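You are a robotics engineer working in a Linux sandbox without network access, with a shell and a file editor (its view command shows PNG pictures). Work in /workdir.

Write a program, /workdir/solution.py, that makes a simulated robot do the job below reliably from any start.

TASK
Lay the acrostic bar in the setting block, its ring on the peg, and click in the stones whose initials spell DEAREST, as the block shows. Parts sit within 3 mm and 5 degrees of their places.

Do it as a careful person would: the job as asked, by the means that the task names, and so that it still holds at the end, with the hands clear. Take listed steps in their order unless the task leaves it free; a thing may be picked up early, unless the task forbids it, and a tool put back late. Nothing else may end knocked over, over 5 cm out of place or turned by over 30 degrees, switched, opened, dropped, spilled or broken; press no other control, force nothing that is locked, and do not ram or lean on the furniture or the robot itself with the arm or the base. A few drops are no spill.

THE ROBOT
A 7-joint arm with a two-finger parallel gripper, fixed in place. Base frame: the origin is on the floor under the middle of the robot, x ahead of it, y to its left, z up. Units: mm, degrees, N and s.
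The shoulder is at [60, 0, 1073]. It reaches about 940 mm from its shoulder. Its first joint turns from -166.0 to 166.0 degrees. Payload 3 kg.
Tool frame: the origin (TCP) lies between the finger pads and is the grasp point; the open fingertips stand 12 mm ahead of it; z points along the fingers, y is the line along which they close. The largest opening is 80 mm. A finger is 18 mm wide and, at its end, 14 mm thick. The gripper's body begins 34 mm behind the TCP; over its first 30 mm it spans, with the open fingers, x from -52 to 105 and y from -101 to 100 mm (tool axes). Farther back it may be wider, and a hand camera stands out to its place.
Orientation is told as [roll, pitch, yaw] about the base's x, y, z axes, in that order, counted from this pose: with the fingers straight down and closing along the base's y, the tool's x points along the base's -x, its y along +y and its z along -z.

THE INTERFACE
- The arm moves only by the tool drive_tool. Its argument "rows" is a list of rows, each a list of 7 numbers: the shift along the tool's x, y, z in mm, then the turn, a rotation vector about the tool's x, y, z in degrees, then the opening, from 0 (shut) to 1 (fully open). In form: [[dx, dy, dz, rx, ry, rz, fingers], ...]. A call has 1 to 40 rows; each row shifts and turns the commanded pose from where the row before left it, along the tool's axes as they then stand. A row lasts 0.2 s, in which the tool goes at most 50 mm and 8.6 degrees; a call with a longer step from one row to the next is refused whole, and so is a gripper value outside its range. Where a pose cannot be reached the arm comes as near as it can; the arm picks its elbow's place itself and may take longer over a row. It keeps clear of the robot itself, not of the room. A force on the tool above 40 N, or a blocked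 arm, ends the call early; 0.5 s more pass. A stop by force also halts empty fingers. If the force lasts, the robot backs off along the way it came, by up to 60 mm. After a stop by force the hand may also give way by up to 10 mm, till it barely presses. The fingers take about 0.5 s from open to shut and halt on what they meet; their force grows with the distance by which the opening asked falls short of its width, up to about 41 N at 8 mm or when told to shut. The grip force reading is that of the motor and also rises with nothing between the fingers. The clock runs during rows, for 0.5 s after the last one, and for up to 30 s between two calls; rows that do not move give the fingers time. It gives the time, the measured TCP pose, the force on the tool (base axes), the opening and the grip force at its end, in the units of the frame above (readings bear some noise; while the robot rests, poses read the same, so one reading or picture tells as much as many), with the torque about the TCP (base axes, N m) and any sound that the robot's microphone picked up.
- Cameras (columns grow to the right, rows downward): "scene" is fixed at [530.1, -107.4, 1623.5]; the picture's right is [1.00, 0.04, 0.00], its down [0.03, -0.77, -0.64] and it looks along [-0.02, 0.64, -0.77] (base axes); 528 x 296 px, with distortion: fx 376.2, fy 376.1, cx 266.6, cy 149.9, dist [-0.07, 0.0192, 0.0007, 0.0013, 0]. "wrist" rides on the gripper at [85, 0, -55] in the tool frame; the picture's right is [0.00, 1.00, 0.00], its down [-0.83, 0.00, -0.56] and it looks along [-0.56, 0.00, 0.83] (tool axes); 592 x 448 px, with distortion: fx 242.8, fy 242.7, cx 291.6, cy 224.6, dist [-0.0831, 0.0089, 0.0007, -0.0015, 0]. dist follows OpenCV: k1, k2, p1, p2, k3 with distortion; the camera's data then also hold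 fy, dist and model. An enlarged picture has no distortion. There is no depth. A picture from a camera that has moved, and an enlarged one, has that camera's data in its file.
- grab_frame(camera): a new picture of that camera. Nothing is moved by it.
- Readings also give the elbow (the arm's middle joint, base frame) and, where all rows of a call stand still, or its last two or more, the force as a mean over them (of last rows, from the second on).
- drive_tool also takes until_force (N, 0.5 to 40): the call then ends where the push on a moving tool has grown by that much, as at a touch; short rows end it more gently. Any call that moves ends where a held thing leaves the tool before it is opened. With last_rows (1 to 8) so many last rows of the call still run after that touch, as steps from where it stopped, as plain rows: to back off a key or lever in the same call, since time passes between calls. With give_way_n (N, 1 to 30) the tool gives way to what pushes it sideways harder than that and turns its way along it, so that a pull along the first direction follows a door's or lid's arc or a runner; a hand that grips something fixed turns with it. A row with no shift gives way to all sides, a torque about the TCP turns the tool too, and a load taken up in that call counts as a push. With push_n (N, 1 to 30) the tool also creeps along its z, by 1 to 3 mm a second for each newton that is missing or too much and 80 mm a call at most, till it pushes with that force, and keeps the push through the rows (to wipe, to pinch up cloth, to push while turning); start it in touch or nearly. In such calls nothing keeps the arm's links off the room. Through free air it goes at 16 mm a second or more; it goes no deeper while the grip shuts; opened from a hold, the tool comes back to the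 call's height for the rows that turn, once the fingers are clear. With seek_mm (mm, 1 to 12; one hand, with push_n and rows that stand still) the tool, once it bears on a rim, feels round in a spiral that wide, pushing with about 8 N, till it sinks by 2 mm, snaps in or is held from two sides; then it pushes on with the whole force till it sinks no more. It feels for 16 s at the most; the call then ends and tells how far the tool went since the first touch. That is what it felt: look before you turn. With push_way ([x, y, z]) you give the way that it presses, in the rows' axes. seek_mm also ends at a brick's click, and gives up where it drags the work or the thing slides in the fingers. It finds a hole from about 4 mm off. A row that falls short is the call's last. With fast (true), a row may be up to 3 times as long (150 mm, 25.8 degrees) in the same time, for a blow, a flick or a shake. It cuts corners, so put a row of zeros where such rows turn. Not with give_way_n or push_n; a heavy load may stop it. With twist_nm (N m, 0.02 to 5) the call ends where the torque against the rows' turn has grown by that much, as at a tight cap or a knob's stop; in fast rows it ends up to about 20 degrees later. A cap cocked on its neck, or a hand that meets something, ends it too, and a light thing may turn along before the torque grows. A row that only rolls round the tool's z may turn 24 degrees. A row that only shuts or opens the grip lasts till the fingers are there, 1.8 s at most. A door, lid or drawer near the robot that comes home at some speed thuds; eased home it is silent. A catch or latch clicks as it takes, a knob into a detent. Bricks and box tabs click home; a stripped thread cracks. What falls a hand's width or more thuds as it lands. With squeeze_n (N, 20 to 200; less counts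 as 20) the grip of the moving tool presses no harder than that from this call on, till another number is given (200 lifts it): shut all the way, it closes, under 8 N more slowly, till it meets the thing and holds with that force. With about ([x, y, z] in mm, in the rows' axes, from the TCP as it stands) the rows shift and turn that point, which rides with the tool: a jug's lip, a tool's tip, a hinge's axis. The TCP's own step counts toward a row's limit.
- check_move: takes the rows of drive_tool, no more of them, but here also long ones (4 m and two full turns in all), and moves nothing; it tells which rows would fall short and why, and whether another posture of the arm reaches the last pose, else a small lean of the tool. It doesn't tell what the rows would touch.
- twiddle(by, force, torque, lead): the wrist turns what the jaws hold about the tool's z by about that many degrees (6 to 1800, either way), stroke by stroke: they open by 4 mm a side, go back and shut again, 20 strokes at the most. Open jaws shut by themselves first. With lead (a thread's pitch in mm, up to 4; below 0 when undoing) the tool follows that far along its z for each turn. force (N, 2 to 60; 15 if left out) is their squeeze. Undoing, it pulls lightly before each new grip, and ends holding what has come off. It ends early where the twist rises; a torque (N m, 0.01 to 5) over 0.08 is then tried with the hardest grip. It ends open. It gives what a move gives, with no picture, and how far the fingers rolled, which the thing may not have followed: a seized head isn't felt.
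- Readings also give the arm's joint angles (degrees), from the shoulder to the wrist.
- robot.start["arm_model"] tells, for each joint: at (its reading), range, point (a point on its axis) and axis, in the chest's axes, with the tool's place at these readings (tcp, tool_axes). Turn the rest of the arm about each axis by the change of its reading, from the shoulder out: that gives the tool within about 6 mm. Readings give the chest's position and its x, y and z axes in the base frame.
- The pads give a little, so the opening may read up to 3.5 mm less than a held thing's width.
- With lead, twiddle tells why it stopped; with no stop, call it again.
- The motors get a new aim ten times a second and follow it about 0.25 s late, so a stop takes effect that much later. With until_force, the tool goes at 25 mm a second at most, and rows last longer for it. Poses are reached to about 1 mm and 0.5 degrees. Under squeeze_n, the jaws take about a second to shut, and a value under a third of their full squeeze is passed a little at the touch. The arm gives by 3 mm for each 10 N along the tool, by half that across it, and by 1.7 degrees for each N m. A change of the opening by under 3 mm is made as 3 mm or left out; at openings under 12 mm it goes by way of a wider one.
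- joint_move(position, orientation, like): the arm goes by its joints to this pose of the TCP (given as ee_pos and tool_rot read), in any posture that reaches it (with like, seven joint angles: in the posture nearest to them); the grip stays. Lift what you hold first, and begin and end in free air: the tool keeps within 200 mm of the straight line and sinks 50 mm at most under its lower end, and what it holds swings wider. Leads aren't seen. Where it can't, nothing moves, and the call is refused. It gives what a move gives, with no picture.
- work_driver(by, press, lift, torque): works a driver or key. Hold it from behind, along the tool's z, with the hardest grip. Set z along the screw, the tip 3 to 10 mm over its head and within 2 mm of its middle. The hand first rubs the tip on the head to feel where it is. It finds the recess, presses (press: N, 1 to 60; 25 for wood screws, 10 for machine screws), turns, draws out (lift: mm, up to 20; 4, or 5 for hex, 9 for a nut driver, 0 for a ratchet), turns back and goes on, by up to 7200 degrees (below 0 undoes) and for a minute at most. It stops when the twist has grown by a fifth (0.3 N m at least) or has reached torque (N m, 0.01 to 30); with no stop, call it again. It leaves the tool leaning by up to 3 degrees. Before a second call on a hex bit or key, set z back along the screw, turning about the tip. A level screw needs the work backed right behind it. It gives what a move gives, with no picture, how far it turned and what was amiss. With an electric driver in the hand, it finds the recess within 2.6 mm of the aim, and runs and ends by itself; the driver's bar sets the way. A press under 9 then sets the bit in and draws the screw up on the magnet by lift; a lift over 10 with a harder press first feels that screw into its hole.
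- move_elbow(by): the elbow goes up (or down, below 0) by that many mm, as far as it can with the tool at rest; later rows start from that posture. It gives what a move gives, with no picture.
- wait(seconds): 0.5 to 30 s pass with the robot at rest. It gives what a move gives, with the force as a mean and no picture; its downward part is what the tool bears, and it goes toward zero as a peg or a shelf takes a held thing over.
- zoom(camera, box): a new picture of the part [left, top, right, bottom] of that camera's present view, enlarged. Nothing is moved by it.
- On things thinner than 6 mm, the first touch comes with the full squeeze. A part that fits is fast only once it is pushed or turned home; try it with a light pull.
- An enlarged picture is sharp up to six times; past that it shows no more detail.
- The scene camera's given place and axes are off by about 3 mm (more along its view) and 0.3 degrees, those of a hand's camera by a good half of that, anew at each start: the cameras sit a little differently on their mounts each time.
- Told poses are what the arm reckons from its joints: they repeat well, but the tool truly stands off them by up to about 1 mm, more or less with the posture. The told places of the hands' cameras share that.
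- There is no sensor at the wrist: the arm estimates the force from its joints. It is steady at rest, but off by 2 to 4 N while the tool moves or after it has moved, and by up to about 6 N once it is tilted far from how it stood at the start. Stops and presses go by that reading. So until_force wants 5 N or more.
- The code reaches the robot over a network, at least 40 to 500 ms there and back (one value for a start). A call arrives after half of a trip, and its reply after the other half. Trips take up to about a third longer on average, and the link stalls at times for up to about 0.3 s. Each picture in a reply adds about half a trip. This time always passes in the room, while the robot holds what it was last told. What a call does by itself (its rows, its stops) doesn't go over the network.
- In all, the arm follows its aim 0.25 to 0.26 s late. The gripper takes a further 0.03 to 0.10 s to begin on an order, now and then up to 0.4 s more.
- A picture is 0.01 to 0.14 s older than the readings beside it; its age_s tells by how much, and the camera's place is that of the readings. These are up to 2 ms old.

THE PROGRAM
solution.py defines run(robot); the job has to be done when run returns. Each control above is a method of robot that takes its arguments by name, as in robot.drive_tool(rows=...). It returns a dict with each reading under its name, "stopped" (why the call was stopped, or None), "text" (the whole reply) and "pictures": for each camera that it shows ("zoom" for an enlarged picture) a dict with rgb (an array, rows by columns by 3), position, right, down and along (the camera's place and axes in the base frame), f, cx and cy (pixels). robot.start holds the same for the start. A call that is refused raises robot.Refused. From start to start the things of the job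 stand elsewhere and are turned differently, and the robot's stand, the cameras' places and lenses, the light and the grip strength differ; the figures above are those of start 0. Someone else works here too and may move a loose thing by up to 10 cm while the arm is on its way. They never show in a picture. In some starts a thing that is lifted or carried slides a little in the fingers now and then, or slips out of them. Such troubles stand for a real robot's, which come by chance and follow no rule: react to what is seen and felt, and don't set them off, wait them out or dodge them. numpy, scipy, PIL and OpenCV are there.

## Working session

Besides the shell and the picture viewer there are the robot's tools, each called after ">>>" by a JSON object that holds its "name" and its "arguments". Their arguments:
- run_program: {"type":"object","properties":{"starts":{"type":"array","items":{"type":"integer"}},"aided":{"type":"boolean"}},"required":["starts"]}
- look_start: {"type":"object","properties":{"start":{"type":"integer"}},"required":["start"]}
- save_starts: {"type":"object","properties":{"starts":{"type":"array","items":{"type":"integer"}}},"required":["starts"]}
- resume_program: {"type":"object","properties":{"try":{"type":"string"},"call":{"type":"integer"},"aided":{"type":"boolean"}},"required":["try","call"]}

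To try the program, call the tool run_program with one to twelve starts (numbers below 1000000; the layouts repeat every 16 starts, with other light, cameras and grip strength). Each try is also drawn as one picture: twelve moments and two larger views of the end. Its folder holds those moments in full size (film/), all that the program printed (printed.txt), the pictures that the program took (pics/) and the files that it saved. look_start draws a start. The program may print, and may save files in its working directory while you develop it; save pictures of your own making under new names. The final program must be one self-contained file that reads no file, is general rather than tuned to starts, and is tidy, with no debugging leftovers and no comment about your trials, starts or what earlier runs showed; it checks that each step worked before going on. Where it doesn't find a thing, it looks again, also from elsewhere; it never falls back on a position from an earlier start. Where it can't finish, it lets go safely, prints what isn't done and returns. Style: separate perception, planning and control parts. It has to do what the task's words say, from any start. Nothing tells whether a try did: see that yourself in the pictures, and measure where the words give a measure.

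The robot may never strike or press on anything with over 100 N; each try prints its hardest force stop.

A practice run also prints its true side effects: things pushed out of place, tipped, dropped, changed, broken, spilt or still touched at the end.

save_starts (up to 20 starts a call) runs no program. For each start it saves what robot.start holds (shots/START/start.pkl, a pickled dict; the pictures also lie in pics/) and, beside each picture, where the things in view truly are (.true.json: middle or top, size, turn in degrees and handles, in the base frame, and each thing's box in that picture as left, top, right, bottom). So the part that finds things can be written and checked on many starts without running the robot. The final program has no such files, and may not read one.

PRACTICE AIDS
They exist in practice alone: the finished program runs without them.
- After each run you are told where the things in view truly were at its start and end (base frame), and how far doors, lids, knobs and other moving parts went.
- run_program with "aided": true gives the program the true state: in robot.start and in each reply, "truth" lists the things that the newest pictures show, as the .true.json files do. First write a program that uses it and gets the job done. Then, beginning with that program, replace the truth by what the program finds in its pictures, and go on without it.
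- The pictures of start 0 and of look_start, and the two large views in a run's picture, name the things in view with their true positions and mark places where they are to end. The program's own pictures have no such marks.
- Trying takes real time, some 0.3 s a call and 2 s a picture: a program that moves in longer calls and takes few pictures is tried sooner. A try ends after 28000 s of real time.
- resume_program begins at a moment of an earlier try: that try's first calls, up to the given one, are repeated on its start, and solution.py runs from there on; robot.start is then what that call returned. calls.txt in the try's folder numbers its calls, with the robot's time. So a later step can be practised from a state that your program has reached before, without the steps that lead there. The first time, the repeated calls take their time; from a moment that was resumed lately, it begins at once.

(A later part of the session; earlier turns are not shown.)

```bash
cd /workdir/dev; cat p0_head.py p1_models.py p5_plan.py; cat mc.py
```

```text
"""Lay the acrostic bar in the setting block and click in the stones D-E-A-R-E-S-T.

The file has four parts: geometry and part models, perception, planning, control.
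Lengths are in mm, angles in degrees, forces in N; the frame is the robot's base.
"""
import itertools
import math
from dataclasses import dataclass, field, replace
from functools import cached_property, lru_cache

import cv2
import numpy as np
from scipy.optimize import least_squares
from scipy.spatial.transform import Rotation

# ======================================================================
# Geometry
# ======================================================================

UP = np.array([0.0, 0.0, 1.0])
FINGERS_DOWN = np.diag([-1.0, 1.0, -1.0])


def unit(v):
    return v / np.maximum(np.linalg.norm(v, axis=-1, keepdims=True), 1e-9)


def turn(axis, angle):
    """Matrix of a turn about 'x', 'y' or 'z'."""
    c, s = math.cos(math.radians(angle)), math.sin(math.radians(angle))
    return np.array({"x": [[1, 0, 0], [0, c, -s], [0, s, c]],
                     "y": [[c, 0, s], [0, 1, 0], [-s, 0, c]],
                     "z": [[c, -s, 0], [s, c, 0], [0, 0, 1]]}[axis], float)


def spin(vector):
    """Matrix of a rotation vector."""
    return Rotation.from_rotvec(vector, degrees=True).as_matrix()


def wrap(angle):
    return (angle + 180.0) % 360.0 - 180.0


def bearing(v):
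    return math.degrees(math.atan2(v[1], v[0]))


def angle_between(a, b):
    return math.degrees(math.acos(np.clip(unit(a) @ unit(b), -1.0, 1.0)))


@dataclass
class Pose:
    """A rigid frame: origin p, and axes as the columns of R."""
    p: np.ndarray
    R: np.ndarray

    def __call__(self, points):
        return np.asarray(points, float) @ self.R.T + self.p

    def __matmul__(self, other):
        return Pose(self(other.p), self.R @ other.R)

    def local(self, points):
        return (np.asarray(points, float) - self.p) @ self.R

    def inverse(self):
        return Pose(-self.p @ self.R, self.R.T)

    def shifted(self, offset):
        return Pose(self.p + offset, self.R)

    def nudged(self, step):
        """Shifted and turned by six numbers given in its own axes."""
        return self @ Pose(np.asarray(step[:3], float), spin(step[3:6]))

    def turned_about(self, pivot, R):
        """Turned about a point, both given in its own axes."""
        return self @ Pose(pivot - R @ pivot, R)

    @property
    def axis(self):
        return self.R[:, 2]

    @property
    def yaw(self):
        return bearing(self.R[:, 0])

    @property
    def lean(self):
        return angle_between(self.axis, UP)


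def level_pose(p, yaw):
    return Pose(np.array(p, float), turn("z", yaw))


IDENTITY = level_pose((0, 0, 0), 0)


# ======================================================================
# Part models
# ======================================================================

WORD = ("diamond", "emerald", "amethyst", "ruby", "emerald", "sapphire", "topaz")
PITCH = 23.0
ROW = np.array([(PITCH * (i - 3), 0.0, 0.0) for i in range(len(WORD))])

# Stone: origin in the middle of the cup, z from the pin to the gem.
CUP_HALF = 4.0
PIN_LENGTH = 5.0
STONE_PROFILE = np.array([(-9.0, 1.9), (-7.9, 2.95), (-4.0, 2.95), (-3.95, 7.5),   # (z, radius)
                          (3.45, 7.5), (4.2, 6.6), (6.85, 5.25), (8.05, 3.45)])


def circle(centre, radius, count):
    """Points and tangents of a level circle."""
    a = (np.arange(count) + 0.5) * 2 * np.pi / count
    out = np.stack([np.cos(a), np.sin(a), 0 * a], 1)
    return centre + radius * out, np.cross(UP, out)


def segment(a, b, count):
    """Points and tangents of a straight edge."""
    a, b = np.array(a, float), np.array(b, float)
    t = (np.arange(count)[:, None] + 0.5) / count
    return a + t * (b - a), np.tile(unit(b - a), (count, 1))


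def rectangle(centre, half):
    """The four edges of a level rectangle, with a point every 3 mm."""
    corners = centre + np.array([(1, 1, 0), (-1, 1, 0), (-1, -1, 0), (1, -1, 0)]) * (*half, 0.0)
    return [segment(a, b, round(np.linalg.norm(b - a) / 3)) for a, b in zip(corners, np.roll(corners, 1, 0))]


def joined(edges):
    return tuple(np.concatenate(part) for part in zip(*edges))


def in_sight_on_stone(points, eye):
    """Which points of a stone are not hidden by the stone itself."""
    path = points[:, None] + np.linspace(0.7, 18, 30)[:, None] * unit(eye - points)[:, None]
    radius = np.interp(path[..., 2], *STONE_PROFILE.T, left=0, right=0)
    return ~(np.hypot(path[..., 0], path[..., 1]) < radius - 0.12).any(1)


def stone_edges(eye):
    """The rims and the outline of a stone that show from eye (stone frame)."""
    edges = [circle(UP * z, radius, count)
             for (z, radius), count in zip(STONE_PROFILE, (16, 16, 24, 40, 40, 36, 20, 24))]
    toward = math.atan2(eye[1], eye[0])
    for i, count in ((1, 4), (3, 7), (5, 2), (6, 1)):
        (z0, r0), (z1, r1) = STONE_PROFILE[i:i + 2]
        cosine = (r0 + (eye[2] - z0) * (r1 - r0) / (z1 - z0)) / max(np.hypot(*eye[:2]), 1e-6)
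        if abs(cosine) < 1:
            for a in toward + math.acos(cosine) * np.array([1, -1]):
                out = np.array([math.cos(a), math.sin(a), 0])
                edges.append(segment(r0 * out + z0 * UP, r1 * out + z1 * UP, count))
    points, tangents = joined(edges)
    seen = in_sight_on_stone(points, eye)
    return points[seen], tangents[seen]


def stone_surface(eye, heights):
    """Points on a stone's side at these heights that face eye (stone frame)."""
    points, normals = [], []
    for z in heights:
        below, radius, above = np.interp(z + np.array([-0.1, 0, 0.1]), *STONE_PROFILE.T)
        ring, tangents = circle(z * UP, radius, 20)
        points.append(ring)
        normals.append(unit(np.cross(tangents, UP) + UP * (below - above) / 0.2))
    points, normals = np.concatenate(points), np.concatenate(normals)
    points = points[(normals * unit(eye - points)).sum(1) > 0.3]
    return points[in_sight_on_stone(points, eye)]


def stone_metal(eye):
    """Points of a stone's golden cup and pin that show from eye."""
    if eye[2] < -0.3 * np.linalg.norm(eye):
        ends = np.concatenate([circle(-4 * UP, radius, 16)[0] for radius in (4.0, 6.0)])
    else:
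        ends = circle(3.85 * UP, 7.1, 20)[0]
    return np.concatenate([stone_surface(eye, (-6.0, -2.5, 0.0, 2.5)), ends[in_sight_on_stone(ends, eye)]])


def stone_gem(eye):
    """Points of a stone's gem that show from eye."""
    points = stone_surface(eye, (4.9, 5.6, 6.3, 7.4))
    if eye[2] > 0.3 * np.linalg.norm(eye):
        points = np.concatenate([points] + [circle(8.05 * UP, radius, 12)[0] for radius in (1.2, 2.6)])
    return points


def resting_height(lean):
    """How high the cup's middle is when a stone leans that much on a level top."""
    heights, radii = STONE_PROFILE.T
    return float(np.max(radii * math.sin(math.radians(lean)) - heights * math.cos(math.radians(lean))))


# The leans in which a stone can rest: on its pin, on pin and cup, on its side, on the gem's
# flank, on the gem's top.
RESTING_LEANS = (0.0, 46.0, 90.0, 132.0, 180.0)


# Block: origin at the middle dot of its legend, x from D to T, y toward the bar's bed.
BLOCK_HEIGHT = 18.0
BLOCK_MIDDLE = (-1.0, 19.4)
BLOCK_HALF = (106.0, 35.0)
PEG = np.array([-90.0, 31.5, 9.0])
DOT_RADIUS = 4.15


def legend_edges(_eye):
    return joined([circle(dot, DOT_RADIUS, 24) for dot in ROW[1:]])


# Bar: origin on its top at the middle socket, the ring toward -x.
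BAR_HALF = (86.0, 12.0)
BAR_THICKNESS = 6.0
RING = np.array([-95.0, 0.0, -2.0])
BAR_ON_BLOCK = level_pose((PEG[0] - RING[0], PEG[1], BAR_THICKNESS), 0)


def bar_edges(_eye, filled):
    """The edges of the bar's top, without the filled sockets."""
    x, y = BAR_HALF
    edges = [segment((-x, y, 0), (x, y, 0), 50), segment((-x, -y, 0), (x, -y, 0), 50),
             segment((x, -y, 0), (x, y, 0), 10), circle(RING, 3.5, 20)]
    rim, tangents = circle(RING, 9.4, 40)
    edges.append((rim[rim[:, 0] < -x - 3], tangents[rim[:, 0] < -x - 3]))
    edges += [circle(socket, 4.4, 20) for i, socket in enumerate(ROW) if i not in filled]
    return joined(edges)


# The rest on which the bar lies at first, a slab with two posts: origin between the posts' tops.
REST_HALF = (65.0, 12.0)
REST_HEIGHT = 11.0


def rest_edges(_eye):
    posts = rectangle((-50, 0, 0), (5, 12)) + rectangle((50, 0, 0), (5, 12))
    return joined(2 * posts + rectangle((0, 0, 3 - REST_HEIGHT), REST_HALF))


# Stone stand: origin in the middle of its top, the name strip toward -y.
STAND_HALF = (164.0, 20.0)
STAND_HEIGHT = 10.0
STAND_STRIP = (-18.5, -9.0)


def stand_edges(_eye):
    x, y = STAND_HALF
    return joined([segment((-x, v, 0), (x, v, 0), 30) for v in (*STAND_STRIP, y)]
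                  + [segment((u, -y, 0), (u, y, 0), 10) for u in (-x, x)]
                  + [circle((36.0 * i, 5.0, 0), 3.1, 10) for i in range(-4, 5)])


# ======================================================================
# Planning: reach, room for the hand, routes
# ======================================================================

SHOULDER = np.array([60.0, 0.0, 1073.0])
FULL_STRETCH = 714.5            # the wrist is kept this near to the shoulder
HEADINGS = (-102.0, 190.0)      # what the last joint allows, counted from the arm's direction
FINGERTIP = (9.0, 12.0)         # a fingertip's corner along the tool's x and z
TRAVEL_EMPTY = (42.0, 35.0)     # height of the lowest point over the table, and mm a row
TRAVEL_LOADED = (32.0, 12.0)
FRONT_LINE = -80.0              # loads are kept behind this, away from the table's edge (block's y)

# The table's back and back corners, where other things stand, as (left, right, front, height) in
# the block's frame.
SURROUNDINGS = ((-2000, 2000, 340, 120),
                (-2000, -265, 90, 35), (-2000, -265, 160, 120), (265, 2000, 90, 35), (265, 2000, 160, 120))


def tool_axes(heading, tilt, roll=0.0):
    """Tool axes; a positive tilt leans the hand toward heading and raises the camera."""
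    return turn("z", heading) @ turn("y", tilt) @ turn("x", roll) @ FINGERS_DOWN


def outward(p):
    return bearing(p - SHOULDER)


def tool_angles(pose):
    """Heading, tilt and roll, the heading wound as the last joint has to take it."""
    roll, tilt, heading = Rotation.from_matrix(pose.R @ FINGERS_DOWN).as_euler("xyz", degrees=True)
    middle = outward(pose.p) + np.mean(HEADINGS)
    return np.array([middle + wrap(heading - middle), tilt, roll])


def stretch(pose):
    """How far the wrist is from the shoulder."""
    x, y, z = pose.local(SHOULDER)
    return math.hypot(math.hypot(x, y) - 88.0, z + 207.0)


def strain(pose):
    """The cost of holding a pose: 0 if easy, infinite if the arm cannot."""
    reach = stretch(pose)
    if reach > FULL_STRETCH or not HEADINGS[0] <= tool_angles(pose)[0] - outward(pose.p) <= HEADINGS[1]:
        return math.inf
    return 0.08 * max(reach - 690.0, 0.0)


def within_reach(pose):
    """The pose, drawn level toward the robot as far as needed."""
    while stretch(pose) > FULL_STRETCH + 1 and np.hypot(*pose.p[:2]) > 300:
        pose = pose.shifted(-2.0 * turn("z", outward(pose.p))[:, 0])
    return pose


def glide(start, goal, step=40.0, swing=8.0):
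    """Poses from start (left out) to goal, at most step and swing apart."""
    first, last = tool_angles(start), tool_angles(goal)
    count = math.ceil(max(np.linalg.norm(goal.p - start.p) / step, abs(last - first).sum() / swing, 1))
    return [Pose(start.p + t * (goal.p - start.p), tool_axes(*(first + t * (last - first))))
            for t in np.arange(1, count + 1) / count]


def grid(*spans):
    """Points of a box; each span is (low, high, count)."""
    return np.array(list(itertools.product(*(np.linspace(*span) for span in spans))))


@lru_cache(maxsize=None)
def hand_points(opening):
    """Points on the fingers, the gripper's body and the camera (tool frame)."""
    inner, (half, tip) = opening / 2, FINGERTIP
    finger = np.concatenate([grid((-half, half, 7), (inner, inner + 14 + 0.36 * back, 5), (tip - back, tip, 1))
                             for back in (0, 2, 4, 7, 10, 14, 19, 25, 32)])
    return np.concatenate([finger, finger * (1, -1, 1), grid((-52, 35, 8), (-101, 101, 21), (-31, -31, 1)),
                           grid((45, 105, 7), (-24, 24, 5), (-31, -31, 1))])


BAR_POINTS = grid((-105, 86, 20), (-12, 12, 3), (-BAR_THICKNESS, 0, 2))
STONE_POINTS = np.concatenate([circle(z * UP, radius, 12)[0] for z, radius in STONE_PROFILE])
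NO_POINTS = np.zeros((0, 3))


@dataclass
class Prism:
    """Something that stands on the table: a rounded rectangle whose top is at pose."""
    pose: Pose
    half: tuple
    radius: float = 0.0

    def beside(self, points):
        """Level distance of points from the outline, below 0 inside."""
        over = abs(self.pose.local(points)[..., :2]) - self.half
        return np.linalg.norm(np.maximum(over, 0), axis=-1) + np.minimum(over.max(-1), 0) - self.radius


def room(points, prisms):
    """How far the points could move sideways before they meet something."""
    gaps = [prism.beside(points[points[:, 2] < prism.pose.p[2] + 0.6]) for prism in prisms]
    return float(np.concatenate(gaps).min(initial=50.0))


def raised(pose, points, prisms, floor):
    """The pose, lifted till its points (tool frame) pass over floor and all prisms."""
    placed = pose(points)
    lift = floor - placed[:, 2].min()
    for prism in prisms:
        near = placed[prism.beside(placed) < 20.0]
        lift = max(lift, prism.pose.p[2] + 8.0 - near[:, 2].min(initial=np.inf))
    return pose.shifted(max(lift, 0.0) * UP)


def route(start, goal, opening, load, bench):
    """Poses that lead straight up from start and across to a safe height over goal."""
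    height, pace = TRAVEL_LOADED if len(load) else TRAVEL_EMPTY
    points, prisms, floor = np.concatenate([hand_points(opening), load]), bench.prisms(), bench.table + height
    first, last = (raised(pose, points, prisms, floor) for pose in (start, goal))
    inward = FRONT_LINE - bench.block.local(first.p)[1]
    stops = [first, first.shifted(inward * bench.block.R[:, 1]), last] if len(load) and inward > 0 else [first, last]
    across = [within_reach(raised(pose, points, prisms, floor))
              for a, b in zip(stops, stops[1:]) for pose in glide(a, b, pace, 7.0)]
    poses = glide(start, first, 12.0) + [first] if first.p[2] > start.p[2] + 0.5 else []
    for a, b in zip([first] + across, across):
        poses += glide(a, b, 1.35 * pace)
    return poses


@dataclass(eq=False)
class Stone:
    """What is known of a loose stone. Until it is studied, place and kind are guesses."""
    pose: Pose
    kind: str = None
    studied: bool = False
    failed: list = field(default_factory=list)


@dataclass
class Bench:
    """What is known of the bench."""
    block: Pose
    bar: Pose = None
    rest: Pose = None
    stand: Pose = None
    stones: list = field(default_factory=list)
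    filled: set = field(default_factory=set)

    @property
    def table(self):
        return self.block.p[2] - BLOCK_HEIGHT

    def on_table(self, x, y, height=0.0):
        """A frame at this place along and across the block, height over the table."""
        return level_pose(self.block((x, y, height - BLOCK_HEIGHT)), self.block.yaw)

    def seat(self, slot):
        """Where the middle of a stone's cup is once it has clicked in."""
        return self.bar(ROW[slot] + CUP_HALF * UP)

    def is_bar_part(self, place):
        """Whether what looks like a stone at place is part of the bar: a set stone, or the ring."""
        return (any(np.linalg.norm(self.seat(slot) - place) < 6 for slot in self.filled)
                or np.linalg.norm((self.bar(RING) - place)[:2]) < 10)

    def is_on_block(self, place):
        return bool(inside(self.on_table(*BLOCK_MIDDLE), BLOCK_HALF, place))

    def note_stone(self, place, kind):
        """Adds a stone that may lie at place, unless it is known."""
        same = [stone for stone in self.stones if np.linalg.norm((stone.pose.p - place)[:2]) < 14]
        if not same:
            self.stones.append(Stone(level_pose(place, 0), kind))
        elif kind and not same[0].kind and not same[0].studied:
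            same[0].pose, same[0].kind = level_pose(place, 0), kind

    def fixtures(self):
        """The block, the bar's rest and the stand, as far as they have been found."""
        parts = ((self.on_table(*BLOCK_MIDDLE, BLOCK_HEIGHT), BLOCK_HALF),
                 (self.rest, REST_HALF), (self.stand, STAND_HALF))
        return [Prism(pose, half) for pose, half in parts if pose]

    def grounds(self, place):
        """Heights of the tops that a stone near place may lie on."""
        heights = [self.table] + [prism.pose.p[2] for prism in self.fixtures() if prism.beside(place) < 12]
        if self.stand and inside(self.stand, STAND_HALF, place, 8):
            heights.append(self.stand.p[2] - PIN_LENGTH)
        if self.bar and inside(self.bar, BAR_HALF, place, 8):
            heights += [self.bar.p[2], self.bar.p[2] + 1 - PIN_LENGTH]
        return heights

    def surroundings(self):
        """The parts of the table where other things may stand."""
        return [Prism(self.on_table((left + right) / 2, front + 1000, height), ((right - left) / 2, 1000))
                for left, right, front, height in SURROUNDINGS]

    def prisms(self, *without):
        """Everything that the hand should keep off."""
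        return self.things(*without) + self.surroundings()

    def things(self, *without):
        """The table and the things that have been seen on it."""
        prisms = self.fixtures() + [Prism(self.on_table(0, 0), (2000, 2000)),
                                    Prism(level_pose(self.block(PEG), 0), (0, 0), 3.0)]
        if self.bar:
            prisms += [Prism(level_pose(self.seat(slot) + z * UP, 0), (0, 0), radius)
                       for slot in self.filled for z, radius in ((3.9, 7.5), (6.0, 6.4), (8.0, 5.3))]
        if self.bar and not any(thing is self.bar for thing in without):
            prisms += [Prism(level_pose(self.bar((x, 0, 0)), self.bar.yaw), (12, 12))
                       for x in np.linspace(-93, 74, 8)]
        return prisms + [Prism(level_pose(stone.pose.p + 11 * UP, 0), (0, 0), 10.0 if stone.studied else 14.0)
                         for stone in self.stones if not any(thing is stone for thing in without)]
from lib import *
def bench_from(run):
    L=open('/workdir/runs/'+run+'/out.txt').read().split('\n')
    c=[l for l in L if l.startswith('calib')][0]; B=level_pose(vec(c,1),float(c.split(']')[-1].split()[0]))
    b=Bench(B); s=[l for l in L if l.startswith('stand')][0]; b.stand=level_pose(B(vec(s)),B.yaw)
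    s=[l for l in L if l.startswith('study bar')][0]; yaw=float(s.split(']')[1].split()[0])
    b.rest=level_pose((*vec(s)[:2],b.table+11),yaw).nudged((9,0,0,0,0,0)); b.bar=B@BAR_ON_BLOCK
    return b
if __name__=='__main__':
    rng=np.random.default_rng(1); ims=[]
    for run in sys.argv[1:]:
        b=bench_from(run); b.filled={0,1,2}; im=np.full((520,720,3),255,np.uint8); pl=StonePlanner(b,3); n=bad=0
        px=lambda p:(int(b.block.local(p)[0]+360),int(320-b.block.local(p)[1]))
        for pr in b.fixtures(): cv2.polylines(im,[np.array([px(pr.pose((sx*pr.half[0],sy*pr.half[1],0))) for sx,sy in ((1,1),(1,-1),(-1,-1),(-1,1))])],True,(0,0,0))
        t=time.time()
        while n<260:
            p=b.block((rng.uniform(-300,300),rng.uniform(-180,220),0)) if n%2 else b.block((rng.uniform(-130,130),rng.uniform(-160,80),0))
            lean=rng.choice([0,42,42,42,90,90,132,180]); g=b.table
            for pr in b.fixtures():
                if pr.beside(p)<0: g=pr.pose.p[2]
            if inside(b.bar,BAR_HALF,p): g=b.bar.p[2]
            pose=stone_at((*p[:2],g+resting_height(lean)),lean,rng.uniform(0,360))
            pts=pose(STONE_POINTS)
            if any(((pr.beside(pts)<0)&(pts[:,2]<pr.pose.p[2]-0.3)).any() for pr in b.prisms()): continue
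            st=Stone(pose,'ruby',True); b.stones=[st]; gr=pl.grasp(st,True); n+=1; bad+=gr is None
            col=(0,0,255) if gr is None else (0,160,0) if gr.opening<25 else (255,120,0)
            cv2.circle(im,px(pose.p),5,col,-1 if gr is None else 1); cv2.line(im,px(pose.p),px(pose((0,0,12))),col,1)
        print(run,n,bad,time.time()-t); cv2.putText(im,run,(5,20),0,0.6,(0,0,0)); ims.append(im)
    mont(ims,2,'/workdir/tmp/m.png',1.0)
```

```bash
cd /workdir/dev; cat p7_arm.py; sed -n 1,290p p8_job.py
```

```text
# ======================================================================
# Control: the arm
# ======================================================================

TOUCH = 8.0     # N: a push that counts as a touch


class Setback(Exception):
    """A step did not work out; the job looks again and retries."""


class Impasse(Setback):
    """Retrying the step would not help."""


def zoom_box(low, high, size):
    """A box of the picture's shape around the pixels low to high, at most six times enlarged."""
    half = size / 2 * np.clip(((high - low) / size).max(), 1 / 6, 1)
    middle = np.clip((low + high) / 2, half, size - half)
    return [int(round(v)) for v in (*(middle - half), *(middle + half))]


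class Arm:
    """The arm, its gripper and its hand camera."""

    def __init__(self, robot):
        self.robot = robot
        self.snaps = 0
        self._read(robot.start)
        self.opening = min(self.width, 80.0)
        self.lens = self._frame("wrist")
        self.camera = self.pose.inverse() @ self.lens.told
        self.mount = IDENTITY

    def _read(self, reply):
        roll, tilt, heading = reply["tool_rot"]
        self.pose = Pose(np.array(reply["ee_pos"], float), tool_axes(heading, tilt, roll))
        self.width = reply["width"]
        self.snaps += sum("snap" in line for line in reply["text"].splitlines() if line.startswith("heard"))

    def _frame(self, camera):
        return View(self.robot.grab_frame(camera=camera)["pictures"][camera])

    @property
    def loaded(self):
        """Whether the fingers are shut on something."""
        return self.opening == 0.0 and self.width > 8.0

    def follow(self, poses, **options):
        """Drives through the poses, one row each, and one more to settle. Returns why it stopped, or None."""
        steps = [a.inverse() @ b for a, b in zip([self.pose] + poses, poses)] + [IDENTITY]
        rows = [[*step.p.tolist(), *Rotation.from_matrix(step.R).as_rotvec(degrees=True).tolist(),
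                 self.opening / 80.0] for step in steps]
        for first in range(0, len(rows), 40):
            reply = self.robot.drive_tool(rows=rows[first:first + 40], **options)
            self._read(reply)
            if reply["stopped"]:
                return reply["stopped"]
        return None

    def slide(self, goal, step, **options):
        """Goes straight to goal, by step in each row."""
        return self.follow(glide(self.pose, goal, step), **options)

    def rise(self, height):
        self.slide(self.pose.shifted(height * UP), 7.0)

    def lower(self, goal, clear, beyond=0.0):
        """Lines up at clear above goal, then goes down to beyond under it, or to a touch.

        Each stage mends the error of the last. Returns how far above goal the tool ends.
        """
        for height, step in ((clear + 7.0, 8.0), (clear, 4.0), (-beyond, 1.6 if beyond > 1.0 else 2.5)):
            if self.pose.p[2] > goal.p[2] + height + 2.0:
                if self.slide(goal.shifted(height * UP), step, until_force=TOUCH):
                    break
        return self.pose.p[2] - goal.p[2]

    def push(self, force):
        """Pushes down with this force, then eases off.

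        Under load the arm gives away from its shoulder, so the aim leans a little toward it.
        """
        way = -UP - 0.12 * turn("z", outward(self.pose.p))[:, 0]
        self.slide(self.pose.shifted((6.0 + 0.9 * force) * way), 1.0, until_force=force)

    def wipe(self, shift):
        """Shifts level while bearing down, which drags along what lies under the fingers."""
        self.slide(self.pose.shifted(shift), 1.0, push_n=TOUCH, push_way=(-UP @ self.pose.R).tolist())

    def grip(self, opening):
        """Opens or shuts the fingers; a jolt can halt them, so it may take another go."""
        self.opening = opening
        for _ in range(3):
            if not self.follow([self.pose]):
                break

    def look(self, points, margin):
        """An enlarged picture of these points and margin around them."""
        eye = self.pose @ self.camera @ self.mount
        points = np.reshape(points, (-1, 3))
        pixels = self.lens.project(points, eye)
        pad = margin * self.lens.focal[0] / max(eye.local(points)[:, 2].min(), 30.0)
        box = zoom_box(pixels.min(0) - pad, pixels.max(0) + pad, self.lens.size)
        return View(self.robot.zoom(camera="wrist", box=box)["pictures"]["zoom"], self.mount)

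    def tiles(self, camera):
        """Overlapping enlarged parts of a camera's view, from the middle outward."""
        size = self._frame(camera).size
        middles = grid((1 / 6, 5 / 6, 5), (1 / 6, 5 / 6, 5))
        for middle in sorted(middles, key=lambda m: np.linalg.norm(m - (0.5, 0.6))):
            box = zoom_box(size * (middle - 1 / 6), size * (middle + 1 / 6), size)
            yield View(self.robot.zoom(camera=camera, box=box)["pictures"]["zoom"])

# ======================================================================
# Control: the job
# ======================================================================

# Views as (heading from the arm's direction, tilt, distance, dip).
LEGEND_VIEWS = ((180, 34, 220, 0), (180, 34, 150, 0), (180, 10, 150, 15), (135, 25, 170, -15),
                (90, 15, 170, 0), (30, -8, 170, -5), (-45, 0, 200, 10))
STONE_VIEWS = ((140, 12, 150, 5), (60, 5, 150, 5), (180, 25, 150, 0), (-30, 5, 160, 5), (150, 32, 150, 0))
WIDE_VIEW = (160, 15, 260, 5)
BAR_VIEW = (170, 25, 190, 0)
SURVEY_VIEWS = ((0, -5, 320, 2), (180, 15, 300, 5), (90, 5, 320, 5), (-80, 5, 320, 5))
WORK_AREA = ((-400.0, -260.0), (400.0, 125.0))      # where stones are sought (block frame)
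STRAY_AREA = ((-250.0, 125.0), (250.0, 320.0))      # and also, once one has gone astray
FAIR_FIT, SURE_FIT = 0.38, 0.55
PUSHES = (16.0,)                # with the stone between the pads, where a harder push lets it slide
PRESSES = (24.0, 30.0, 35.0)    # with the shut fingers on its gem


class Job:
    """Finds the bench, lays the bar and sets the stones, checking each step."""

    def __init__(self, robot):
        self.robot = robot
        self.arm = Arm(robot)
        self.home = self.arm.pose
        self.bench = None
        self.located = False
        self.laid = False
        self.clicked = set()
        self.surveys = 0
        self.blanks = []

    # ---- moving

    def travel(self, goal, load=NO_POINTS):
        """Goes to a safe height over goal."""
        stopped = self.arm.follow(route(self.arm.pose, goal, self.arm.opening, load, self.bench))
        if stopped:
            raise Setback(stopped)

    def viewpoint(self, target, view):
        """The tool pose that gives the hand camera this view of target."""
        heading, tilt, distance, dip = view
        return view_pose(self.arm.camera, target, distance, outward(target) + heading, tilt, dip)

    def let_go(self, opening):
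        self.arm.grip(opening)
        self.arm.rise(24.0)

    def free_hand(self):
        """Lets down whatever the fingers still hold, right where they are."""
        arm = self.arm
        if arm.loaded:
            arm.slide(arm.pose.shifted((self.bench.table - arm.pose.p[2]) * UP), 2.5, until_force=TOUCH)
            self.let_go(arm.width + 6.0)

    # ---- finding things

    def spot_block(self):
        """The block's rough pose: from the scene camera, else with the arm elsewhere and its own camera."""
        for swing in (None, 45, 0, -45, 90, -90):
            cameras = ["scene"]
            if swing is not None:
                place = SHOULDER + turn("z", swing) @ (450.0, 0.0, 0.0)
                self.arm.slide(Pose(place, tool_axes(swing, 0.0)), 40.0)
                cameras.insert(0, "wrist")
            for view in itertools.chain(*map(self.arm.tiles, cameras)):
                block = find_legend(view)
                if block:
                    return block
        raise Setback("the setting block was not found")

    def find_block(self):
        """Measures the block from several sides, which also gives the hand camera's true mount."""
        block = self.spot_block()
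        self.bench = replace(self.bench, block=block) if self.bench else Bench(block)
        self.arm.opening = 80.0
        sightings = []
        for view in LEGEND_VIEWS:
            self.travel(self.viewpoint(self.bench.block.p, view))
            picture = self.arm.look(self.bench.block(ROW[1:]), 12.0 if sightings else 40.0)
            sighting = sight_legend(picture)
            if sighting:
                sightings.append((picture, *sighting))
                self.bench.block = level_pose(sighting[0].p, sighting[0].yaw)
        if len(sightings) < 4:
            raise Setback("the block's legend could not be made out")
        mount, block, misfit = calibrate(sightings)
        P('calib', len(sightings), mount.p, block.p, block.yaw, misfit)  #D
        if misfit > 0.6:
            raise Setback("the views of the block disagree")
        self.arm.mount, self.bench.block, self.located = mount, block, True

    def scan(self, stops, aim, rows):
        """Pictures of the table at rows (block's y), from a stop at each x with the camera aimed at y = aim."""
        bench, views = self.bench, []
        heading, tilt, distance, dip = SURVEY_VIEWS[self.surveys % len(SURVEY_VIEWS)]
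        self.arm.opening = 80.0
        for x in sorted(stops, reverse=bool(bench.block.local(self.arm.pose.p)[0] > 0)):
            target = bench.on_table(x, aim).p
            self.travel(view_pose(self.arm.camera, target, distance, bench.block.yaw + 90 + heading, tilt, dip))
            views += [self.arm.look(bench.on_table(x, y, 8)(grid((-115, 115, 2), (-90, 90, 2), (0, 0, 1))), 0.0)
                      for y in rows]
        return views

    def survey(self):
        """Looks over the work area, each time from another side, for bar, stand and stones."""
        bench = self.bench
        views = self.scan((-255, -85, 85, 255), -60, (-140, 25))
        behind = self.scan((-170, 0, 170), 160, (200,)) if self.surveys else []
        self.surveys += 1
        bench.bar = bench.bar or spot_bar(views + behind, bench.block)
        if bench.bar is None:
            raise Setback("the bar was not found")
        bench.stand = find_stand(views, bench.block, bench.bar) or bench.stand
        bench.stones, self.blanks = [], []
        for view in views + behind:
            self.note_stones(view, strays=bool(behind))
        P('survey', [(s.kind, np.round(bench.block.local(s.pose.p)[:2]).tolist()) for s in bench.stones], bench.stand and bench.stand.p)  #D

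    def note_stones(self, view, strays):
        """Adds what looks like a stone in this picture to the bench."""
        bench, areas = self.bench, (WORK_AREA, STRAY_AREA) if strays else (WORK_AREA,)
        golden = [bench.bar(grid((-108, 103, 2), (-16, 16, 2), (-6, 0, 2)))]
        painted = [bench.block(grid((-76, 76, 2), (-6, 6, 2), (0, 0, 1)))]
        painted += [bench.seat(slot) + grid((-9, 9, 2), (-9, 9, 2), (-4, 9, 2)) for slot in bench.filled]
        for place, kind in spot_stones(view, bench.table + 11, golden, painted):
            where = bench.block.local(place)[:2]
            if not any(((low <= where) & (where <= high)).all() for low, high in areas):
                continue
            if all(np.linalg.norm((place - blank)[:2]) > 10 for blank in self.blanks):
                bench.note_stone(place, kind)

    def sight_stone(self, place, span):
        """The stone within span of place, from a close picture: (merit, pose, kind or None)."""
        view = self.arm.look(place, span + 15.0)
        pose, merit = find_stone(view, place, self.bench.grounds(place), span)
        P('measure', pose.p, pose.lean, bearing(pose.axis), merit, gem_kind(view, pose), TR(pose.p))  #D
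        return merit, pose, gem_kind(view, pose)

    def study(self, stone):
        """Looks closely at what may be a stone; if none is there, looks around for it."""
        bench, place, first = self.bench, stone.pose.p, len(stone.failed) + self.surveys - 1
        self.arm.opening = 60.0
        viewpoints = [self.viewpoint(place, view) for view in STONE_VIEWS]
        viewpoints = [pose for pose in viewpoints if stretch(pose) < FULL_STRETCH + 15] or viewpoints
        sights = []
        for count in range(first, first + 2):
            self.travel(viewpoints[count % len(viewpoints)])
            sights.append(self.sight_stone(place, 16.0))
            merit, pose, kind = max(sights, key=lambda sight: sight[0] + 0.1 * bool(sight[2]))
            if merit > SURE_FIT and (kind or pose.lean > 110):
                break
        bench.stones.remove(stone)
        if merit < FAIR_FIT:
            self.blanks.append(place)
            self.travel(self.viewpoint(place, WIDE_VIEW))
            self.note_stones(self.arm.look(place, 125.0), strays=True)
        elif not bench.is_bar_part(pose.p):
            stone.pose, stone.kind, stone.studied = pose, kind, True
            bench.stones = [other for other in bench.stones if np.linalg.norm(other.pose.p - pose.p) > 12] + [stone]

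    def search_bar(self):
        """Looks for stones on the golden bar, where only their shape gives them away."""
        bench = self.bench
        self.arm.opening = 80.0
        self.travel(self.viewpoint(bench.bar.p, BAR_VIEW))
        places = [bench.seat(slot) for slot in range(len(WORD)) if slot not in bench.filled]
        for place in places + [bench.bar((BAR_HALF[0], 0.0, CUP_HALF))]:
            merit, pose, _ = self.sight_stone(place + 4.0 * UP, 14.0)
            if merit > FAIR_FIT and not bench.is_bar_part(pose.p):
                bench.note_stone(pose.p, None)

    def choose_stone(self, kind):
        """The studied stone to handle next: one astray on the block, of this kind, or hiding its gem."""
        bench, searches = self.bench, [self.search_bar, self.survey] * 3

        def rank(stone):
            in_stand = bool(bench.stand and inside(bench.stand, STAND_HALF, stone.pose.p))
            return (len(stone.failed) // 2, stone.kind != kind, in_stand, stone.studied,
                    np.linalg.norm(stone.pose.p - self.arm.pose.p))

        for _ in range(60):
            astray = [stone for stone in bench.stones if bench.is_on_block(stone.pose.p) and len(stone.failed) < 6]
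            likely = [stone for stone in bench.stones if stone.kind in (kind, None)]
            unsure = [stone for stone in bench.stones if not stone.studied]
            stone = min(astray or likely or unsure, key=rank, default=None)
            if stone and stone.studied:
                return stone
            if stone:
                self.study(stone)
            elif searches:
                searches.pop(0)()
            else:
                break
        raise Impasse(f"no {kind} was found")

    # ---- the bar

    def views_across(self, pose, half):
        """Close pictures of a long thing from one side, then from the other."""
        self.arm.opening = 80.0
        for heading, tilt in ((90, 0), (270, 20)):
            self.travel(view_pose(self.arm.camera, pose.p, 180.0, pose.yaw + heading, tilt, 8.0))
            yield self.arm.look(pose([(-half, 0, 0), (half, 0, 0)]), 122.0 - half)

    def study_bar(self):
        """Takes the bar's pose from a close picture."""
        bench = self.bench
        rough = level_pose(bench.bar.p, bench.block.yaw + wrap(2 * (bench.bar.yaw - bench.block.yaw)) / 2)
        heights = [bench.table + BAR_THICKNESS + h for h in (0, REST_HEIGHT, BLOCK_HEIGHT, BLOCK_HEIGHT + 4)]
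        for view in self.views_across(rough, 100.0):
            bar, support = find_bar(view, rough, heights, bench.filled)
            P('study bar', bar((-9, 0, -3)), bar.yaw, bar.lean, support, TR(bar.p, 'bar'))  #D
            if support > FAIR_FIT:
                bench.bar = bar
                return
        bench.bar = None
        raise Setback("the bar is not where it was")

    def study_rest(self):
        """Notes the bar's rest: at first it is under the bar, but a bar that fell may have knocked it."""
        bench = self.bench
        guess = bench.rest or level_pose((*bench.bar.p[:2], bench.table + REST_HEIGHT), bench.bar.yaw)
        if bench.bar.p[2] > guess.p[2]:
            bench.rest = guess
            return
        for view in self.views_across(guess, REST_HALF[0]):
            rest, support = find_rest(view, guess)
            P('study rest', guess.local(rest.p), wrap(rest.yaw - guess.yaw), support)  #D
            if support > FAIR_FIT:
                bench.rest = rest
                return

    def take_bar(self, grasp):
        """Lifts the bar and returns its pose in the tool's frame."""
        arm, bench = self.arm, self.bench
        arm.opening = grasp.opening
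        self.travel(grasp.tool)
        bar, support = refit_bar(arm.look(bench.bar(BAR_POINTS), 5.0), bench.bar, bench.filled, turned_like(bench.bar))
        P('bar hover', bar((-9, 0, -3)), bar.yaw, bar.lean, support, grasp.opening, grasp.held.p)  #D
        if support < FAIR_FIT:
            raise Setback("the bar has moved")
        if arm.lower(bar @ grasp.held.inverse(), 8.0) > 2.0:
            raise Setback("the fingers met something on the way to the bar")
        arm.grip(0.0)
        if abs(arm.width - 2 * BAR_HALF[1]) > 3.5:
            self.let_go(grasp.opening)
            raise Setback("the fingers missed the bar")
        return arm.pose.inverse() @ bar

    def bar_in_hand(self, held):
        """Checks that the bar is still held, and returns its present pose in the tool's frame."""
        arm = self.arm
        if not arm.loaded:
            raise Setback("the bar slipped out")
        bar, support = find_held_bar(arm.look((arm.pose @ held)(BAR_POINTS), 5.0), arm.pose, held, self.bench.filled)
        P('bar held', bar.p, held.p, Rotation.from_matrix(bar.R @ held.R.T).as_rotvec(degrees=True), support)  #D
        return bar if support > FAIR_FIT else held

    def place_bar(self, held):
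        """Carries the held bar to the block and lets it down over the peg."""
        arm, bench = self.arm, self.bench

        def release_pose():
            tool = plan_bar_release(bench.block, held)
            if tool is None:
                raise Setback("the bed cannot be reached with this hold")
            return tool

        bench.bar = None
        self.travel(release_pose(), held(BAR_POINTS))
        held = self.bar_in_hand(held)
        for _ in range(3):
            arm.slide(release_pose().shifted(15.0 * UP), 6.0, until_force=TOUCH)
            held = self.bar_in_hand(held)
            short = arm.lower(release_pose(), 8.5, 25.0)
            P('bar release', tool_angles(release_pose()), stretch(arm.pose), short, bench.block.local(arm.pose.p) - bench.block.local(release_pose().p))  #D
            if short < 2.0:
                break
        bench.bar = arm.pose @ held
        if bench.bar.lean > 4.0:    # the lower finger needs room to open
            arm.rise(0.5 + 0.1 * bench.bar.lean)
        self.let_go(BAR_RELEASE)

    def drag_bar(self):
        """Slides the bar under the shut fingers where they cannot get round it."""
        bench = self.bench
        drag = plan_drag_to_bed(bench) if bench.is_on_block(bench.bar.p) else plan_drag_out(bench)
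```

```bash
cd /workdir/dev; sed -n 290,560p p8_job.py; cat devtail.py; cat dev.sh final.sh
```

```text
        drag = plan_drag_to_bed(bench) if bench.is_on_block(bench.bar.p) else plan_drag_out(bench)
        tool = drag and plan_touch(bench, drag[0])
        if tool is None:
            raise Setback("the bar cannot be reached where it lies")
        P('drag', *drag, tool_angles(tool))  #D
        self.arm.opening = 0.0
        self.travel(tool)
        self.arm.lower(tool, 6.0, 10.0)
        self.arm.wipe(drag[1] + 1.5 * unit(drag[1]))
        self.arm.rise(24.0)
        bench.bar = bench.bar.shifted(drag[1])

    def bed_views(self):
        """Pictures of the bed from both sides, each with the block's pose in it."""
        bench = self.bench
        bed, seen = bench.block @ BAR_ON_BLOCK, False
        self.arm.opening = 80.0
        for heading, tilt in ((90, 0), (270, 25)):
            self.travel(view_pose(self.arm.camera, bed.p, 170.0, bed.yaw + heading, tilt))
            view = self.arm.look(bed(grid((-105, 90, 2), (-38, 12, 2), (-3, -3, 1))), 5.0)
            block, support = fit_edges([view], legend_edges, bench.block, turned_like(bench.block),
                                       (3.0, 2.0, 1.0, 0.6, 0.4, 0.4))
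            P('bed view', support, block.p - bench.block.p)  #D
            if support > 0.25:
                seen = True
                yield view, block
        self.located = seen

    def check_bar(self):
        """Looks whether the bar lies in its bed, and notes exactly where."""
        bench = self.bench
        for view, block in self.bed_views():
            bar, support = refit_bar(view, block @ BAR_ON_BLOCK, bench.filled)
            P('check bar', block.local(bar([RING, (86, 0, 0)])) - BAR_ON_BLOCK([RING, (86, 0, 0)]), bar.lean, support, TR(bar.p, 'bar'))  #D
            if support > FAIR_FIT and lies_in_bed(bar, block):
                on_block = block.inverse() @ bar
                bench.block = level_pose((*block.p[:2], bench.block.p[2]), block.yaw)
                bench.bar = bench.block @ level_pose((*on_block.p[:2], BAR_THICKNESS), on_block.yaw)
                return True
        return False

    def lay_bar(self):
        """One attempt at laying the bar."""
        if not self.located:
            self.find_block()
        bench = self.bench
        while bench.bar is None or (bench.stand is None and self.surveys < len(SURVEY_VIEWS)):
            self.survey()
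        self.study_bar()
        self.study_rest()
        if not lies_in_bed(bench.bar, bench.block):
            grasp = plan_bar_grasp(bench)
            if grasp:
                self.place_bar(self.take_bar(grasp))
            else:
                self.drag_bar()
        self.laid = self.check_bar()
        if not self.laid:
            raise Setback("the bar does not lie in its bed")

    def secure_bar(self):
        """Looks whether the bar is still in its bed, and lays it again if not."""
        self.laid = self.check_bar()
        if not self.laid:
            self.lay_bar()

    # ---- the stones

    def line_up(self, stone, planner, wanted):
        """Brings the open fingers over a stone and returns the grasp, as seen from there."""
        for _ in range(4):
            grasp = planner.grasp(stone, wanted)
            if grasp is None:
                break
            P('grasp', tool_angles(grasp.tool), stretch(grasp.tool), grasp.release_tilt, grasp.sets, grasp.opening)  #D
            self.arm.opening = grasp.opening
            self.travel(grasp.tool)
            before = stone.pose
            merit, pose, kind = self.sight_stone(before.p, 8.0)
            if merit < FAIR_FIT or self.bench.is_bar_part(pose.p) or (grasp.sets and kind not in (stone.kind, None)):
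                break
            stone.pose = pose
            if np.linalg.norm(pose.p - before.p) < 4 and angle_between(pose.axis, before.axis) < 12:
                return replace(grasp, tool=grasp.tool.shifted(pose.p - before.p))
        stone.studied = False
        stone.failed.append(grasp)
        raise Setback("the stone is not where it was" if grasp else "the stone cannot be gripped where it lies")

    def take_stone(self, stone, grasp):
        arm = self.arm
        stone.studied = False
        if arm.lower(grasp.tool, 10.0) < 2.0:
            arm.grip(0.0)
            if arm.loaded:
                self.bench.stones.remove(stone)
                return
            arm.grip(grasp.opening)
        stone.failed.append(grasp)
        raise Setback("the fingers did not get the stone")

    def put_down(self, grasp, planner):
        """Lays the held stone on a free part of the table."""
        tool = planner.place(grasp) or grasp.tool
        P('place', tool.p, tool_angles(tool))  #D
        self.travel(tool, grasp.held(STONE_POINTS))
        self.arm.lower(tool, 7.0, 0.5)
        self.let_go(STONE_OPENING)

    def stone_in_hand(self, view, held):
        """Checks that the stone is still held, and returns its present pose in the tool's frame."""
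        if not self.arm.loaded:
            raise Setback("the stone slipped out")
        seen, merit = find_held_stone(view, self.arm.pose, held)
        swing = wrap(math.degrees(math.atan2(seen.axis[0], -seen.axis[2]) - math.atan2(held.axis[0], -held.axis[2])))
        P('held', seen.p, held.p, swing, merit)  #D
        if merit < FAIR_FIT:
            return held
        return Pose(seen.p * (1, 0, 1), turn("y", -swing) @ held.R if abs(swing) > 6 else held.R)

    def enter_socket(self, slot, held):
        """Brings the held stone's pin into its socket. Returns whether it went in, and the hold."""
        arm, bench = self.arm, self.bench
        for attempt in range(4):
            tool = plan_setting(bench, slot, held)
            if tool is None:
                break
            if attempt == 0 or angle_between(tool.R[:, 0], arm.pose.R[:, 0]) > 8:
                self.travel(tool, held(STONE_POINTS))
            arm.slide(tool.shifted(12.0 * UP), 6.0, until_force=TOUCH)
            view = arm.look([arm.pose(held.p), bench.seat(slot)], 26.0)
            was, held = held, self.stone_in_hand(view, held)
            if angle_between(held.axis, was.axis) > 1 or np.linalg.norm(held.p - was.p) > 2.5:
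                continue
            bar, support = refit_bar(view, bench.bar, bench.filled | {slot}, placed_like(bench.bar))
            P('bar local', bar(ROW[slot]) - bench.bar(ROW[slot]), support, tool_angles(tool), stretch(tool))  #D
            if support < 0.15:
                break
            seat = bar(ROW[slot] + CUP_HALF * UP) if support > 0.3 else bench.seat(slot)
            short = arm.lower(Pose(seat - tool.R @ held.p, tool.R), 7.0, 10.0)
            P('entered', arm.pose(held.p) - seat)  #D
            if not arm.loaded:
                raise Setback("the stone slipped out")
            if abs(short) < 3.3:
                return True, held
        return False, held

    def push_home(self, slot, snaps, forces):
        """Pushes down, harder each time, till a snap has been heard."""
        for force in forces:
            if self.arm.snaps == snaps:
                self.arm.push(force)
        if self.arm.snaps > snaps:
            self.clicked.add(slot)

    def press_stone(self, slot):
        """Presses a stone that stands in its socket home with the shut fingers."""
        arm, bench = self.arm, self.bench
        tool = plan_touch(replace(bench, filled=bench.filled - {slot}), bench.seat(slot) + STONE_PROFILE[-1, 0] * UP)
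        if tool is None:
            raise Impasse("the stone cannot be pressed")
        snaps, arm.opening = arm.snaps, 0.0
        self.travel(tool)
        arm.lower(tool, 7.0, 3.0)
        self.push_home(slot, snaps, PRESSES)
        arm.rise(24.0)
        if slot not in self.clicked:
            arm.grip(STONE_OPENING)
            if not self.check_stone(slot):
                bench.filled.remove(slot)
                bench.note_stone(bench.seat(slot), WORD[slot])
                self.laid = False
            raise Setback("the stone did not click in")

    def check_stone(self, slot):
        """Looks whether a stone stands in this socket; if so, it also shows how the bar has shifted."""
        seat = self.bench.seat(slot)
        pose, merit = find_set_stone(self.arm.look(seat, 22.0), seat)
        P('set?', pose.p - seat, pose.lean, merit, TR(seat))  #D
        stands = merit > FAIR_FIT and pose.lean < 12 and np.linalg.norm(pose.p - seat) < 3.5
        if stands:
            self.bench.bar = self.bench.bar.shifted((0.7, 0.7, 0.0) * (pose.p - seat))
        return stands

    def carry_stone(self, stone, grasp, planner, slot):
        """Takes the held stone to its socket, or else to the table. Returns whether it is in the socket."""
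        snaps = self.arm.snaps
        entered, held = self.enter_socket(slot, grasp.held) if grasp.sets else (False, grasp.held)
        if entered:
            self.push_home(slot, snaps, PUSHES)
            self.let_go(STONE_RELEASE)
            if self.check_stone(slot) or slot in self.clicked:
                return True
        else:
            self.put_down(replace(grasp, held=held), planner)
        if grasp.sets:
            stone.failed.append(grasp)
            self.laid = False
        return False

    def set_stone(self, slot):
        """One attempt at a socket: sets its stone, or turns a stone nearer to upright."""
        if not self.laid:
            self.secure_bar()
        bench = self.bench
        if slot in bench.filled:
            self.press_stone(slot)
            return
        stone = self.choose_stone(WORD[slot])
        planner = StonePlanner(bench, slot)
        grasp = self.line_up(stone, planner, stone.kind == WORD[slot])
        self.take_stone(stone, grasp)
        try:
            if self.carry_stone(stone, grasp, planner, slot):
                bench.filled.add(slot)
        finally:
            if slot not in bench.filled:
                stone.pose = level_pose((*self.arm.pose(grasp.held.p)[:2], bench.table + 11), 0)
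                bench.stones.append(stone)

    # ---- the whole

    def persist(self, step, done, attempts):
        """Repeats a step, each time with empty fingers, till done() holds. Returns whether it does."""
        for _ in range(attempts):
            if done():
                break
            try:
                self.free_hand()
                step()
            except Exception as trouble:    # a setback, a refused call or a picture that makes no sense
                print(f"Setback: {trouble}")
                P('SETBACK', trouble, '' if isinstance(trouble, Setback) else traceback.format_exc())  #D
                if isinstance(trouble, Impasse):
                    break
        return done()

    def work(self):
        """Does the job and returns a list of what is not done."""
        if not self.persist(self.find_block, lambda: self.located, 3):
            return ["the setting block was not found", "the bar is not laid", "no stone is set"]
        if not self.persist(self.lay_bar, lambda: self.laid, 10):
            return ["the bar is not laid", "no stone is set"]
        for slot in range(len(WORD)):
            P('=== slot', slot)  #D
            self.persist(lambda: self.set_stone(slot), lambda: slot in self.clicked, 16)
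        self.laid = False
        undone = [] if self.persist(self.secure_bar, lambda: self.laid, 5) else ["the bar is not in its bed"]
        return undone + [f"the {WORD[slot]} in socket {slot + 1} has not clicked in"
                         for slot in range(len(WORD)) if slot not in self.clicked]

    def withdraw(self):
        """Takes the empty hand back to where it began. Returns whether it is clear of the work."""
        return self.bench is None or self.persist(lambda: self.travel(self.home),
                                                  lambda: np.linalg.norm(self.arm.pose.p - self.home.p) < 30, 3)


def run(robot):
    robot = Recorder(robot)  #D
    job = Job(robot)
    undone = job.work()
    if not job.withdraw():
        undone.append("the hand is not back at its start")
    print("Not done: " + "; ".join(undone) + "." if undone else "The bar is laid and spells DEAREST.")

import pickle, builtins, traceback, time
_out = open('out.txt', 'w')
def P(*a):
    builtins.print(*[np.round(x, 2).tolist() if isinstance(x, np.ndarray) else round(x, 2) if isinstance(x, float) else x for x in a], file=_out, flush=True)
class Recorder:
    def __init__(self, robot):
        global _rec; _rec = self; self._r = robot; self.start = robot.start; self.Refused = robot.Refused; self.n = 0
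        self._f = open('calls.pkl', 'wb'); self._put('start', {}, robot.start); self.truth = robot.start.get('truth')
    def _put(self, name, kw, r):
        r = dict(r); r['pictures'] = {k: dict(v, rgb=cv2.imencode('.png', v['rgb'])[1]) for k, v in r.get('pictures', {}).items()}
        pickle.dump((name, kw, r), self._f); self._f.flush()
    def __getattr__(self, name):
        def call(**kw):
            r = getattr(self._r, name)(**kw); self.n += 1; self._put(name, kw, r)
            if r.get('truth'): self.truth = r['truth']
            if 'ee_pos' in r:
                extra = [l for l in r['text'].split('\n') if not l.startswith(('t:', 'ee_pos', 'tool_rot', 'wrist_force', 'moment', 'width', 'grasp_force', 'joint', 'elbow', 'chest', 'mean force', 'stops so far'))]
                P(' #%d' % self.n, len(kw.get('rows', [])), {k: v for k, v in kw.items() if k != 'rows'} or '', r['ee_pos'], r['tool_rot'], 'w', r['width'], r['grasp_force'], 'F', r['wrist_force'], 't', r['t'], extra or '')
            else:
                P(' #%d' % self.n, name)
            return r
        return call
def TR(p, name='stone'):
    T=[t for t in (_rec.truth or []) if name in t['name'] and 'stand' not in t['name'] and 'rest' not in t['name']]
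    T.sort(key=lambda t:np.linalg.norm(np.array(t['centre'])-p))
    return (T[0]['name'][:5],T[0]['centre'],T[0]['tilt'],T[0]['yaw']) if T else None
PRESET = set()
_fb = Job.find_block
def _find_block(self):
    _fb(self); self.bench.filled |= PRESET; self.clicked |= PRESET
Job.find_block = _find_block
#!/bin/bash
cd /workdir/dev; cat p[0-8]*.py devtail.py > ../solution.py; python3 -m py_compile ../solution.py
#!/bin/bash
cd /workdir/dev; cat p[0-8]*.py | grep -v '#D$' > ../solution.py; python3 -m py_compile ../solution.py
```

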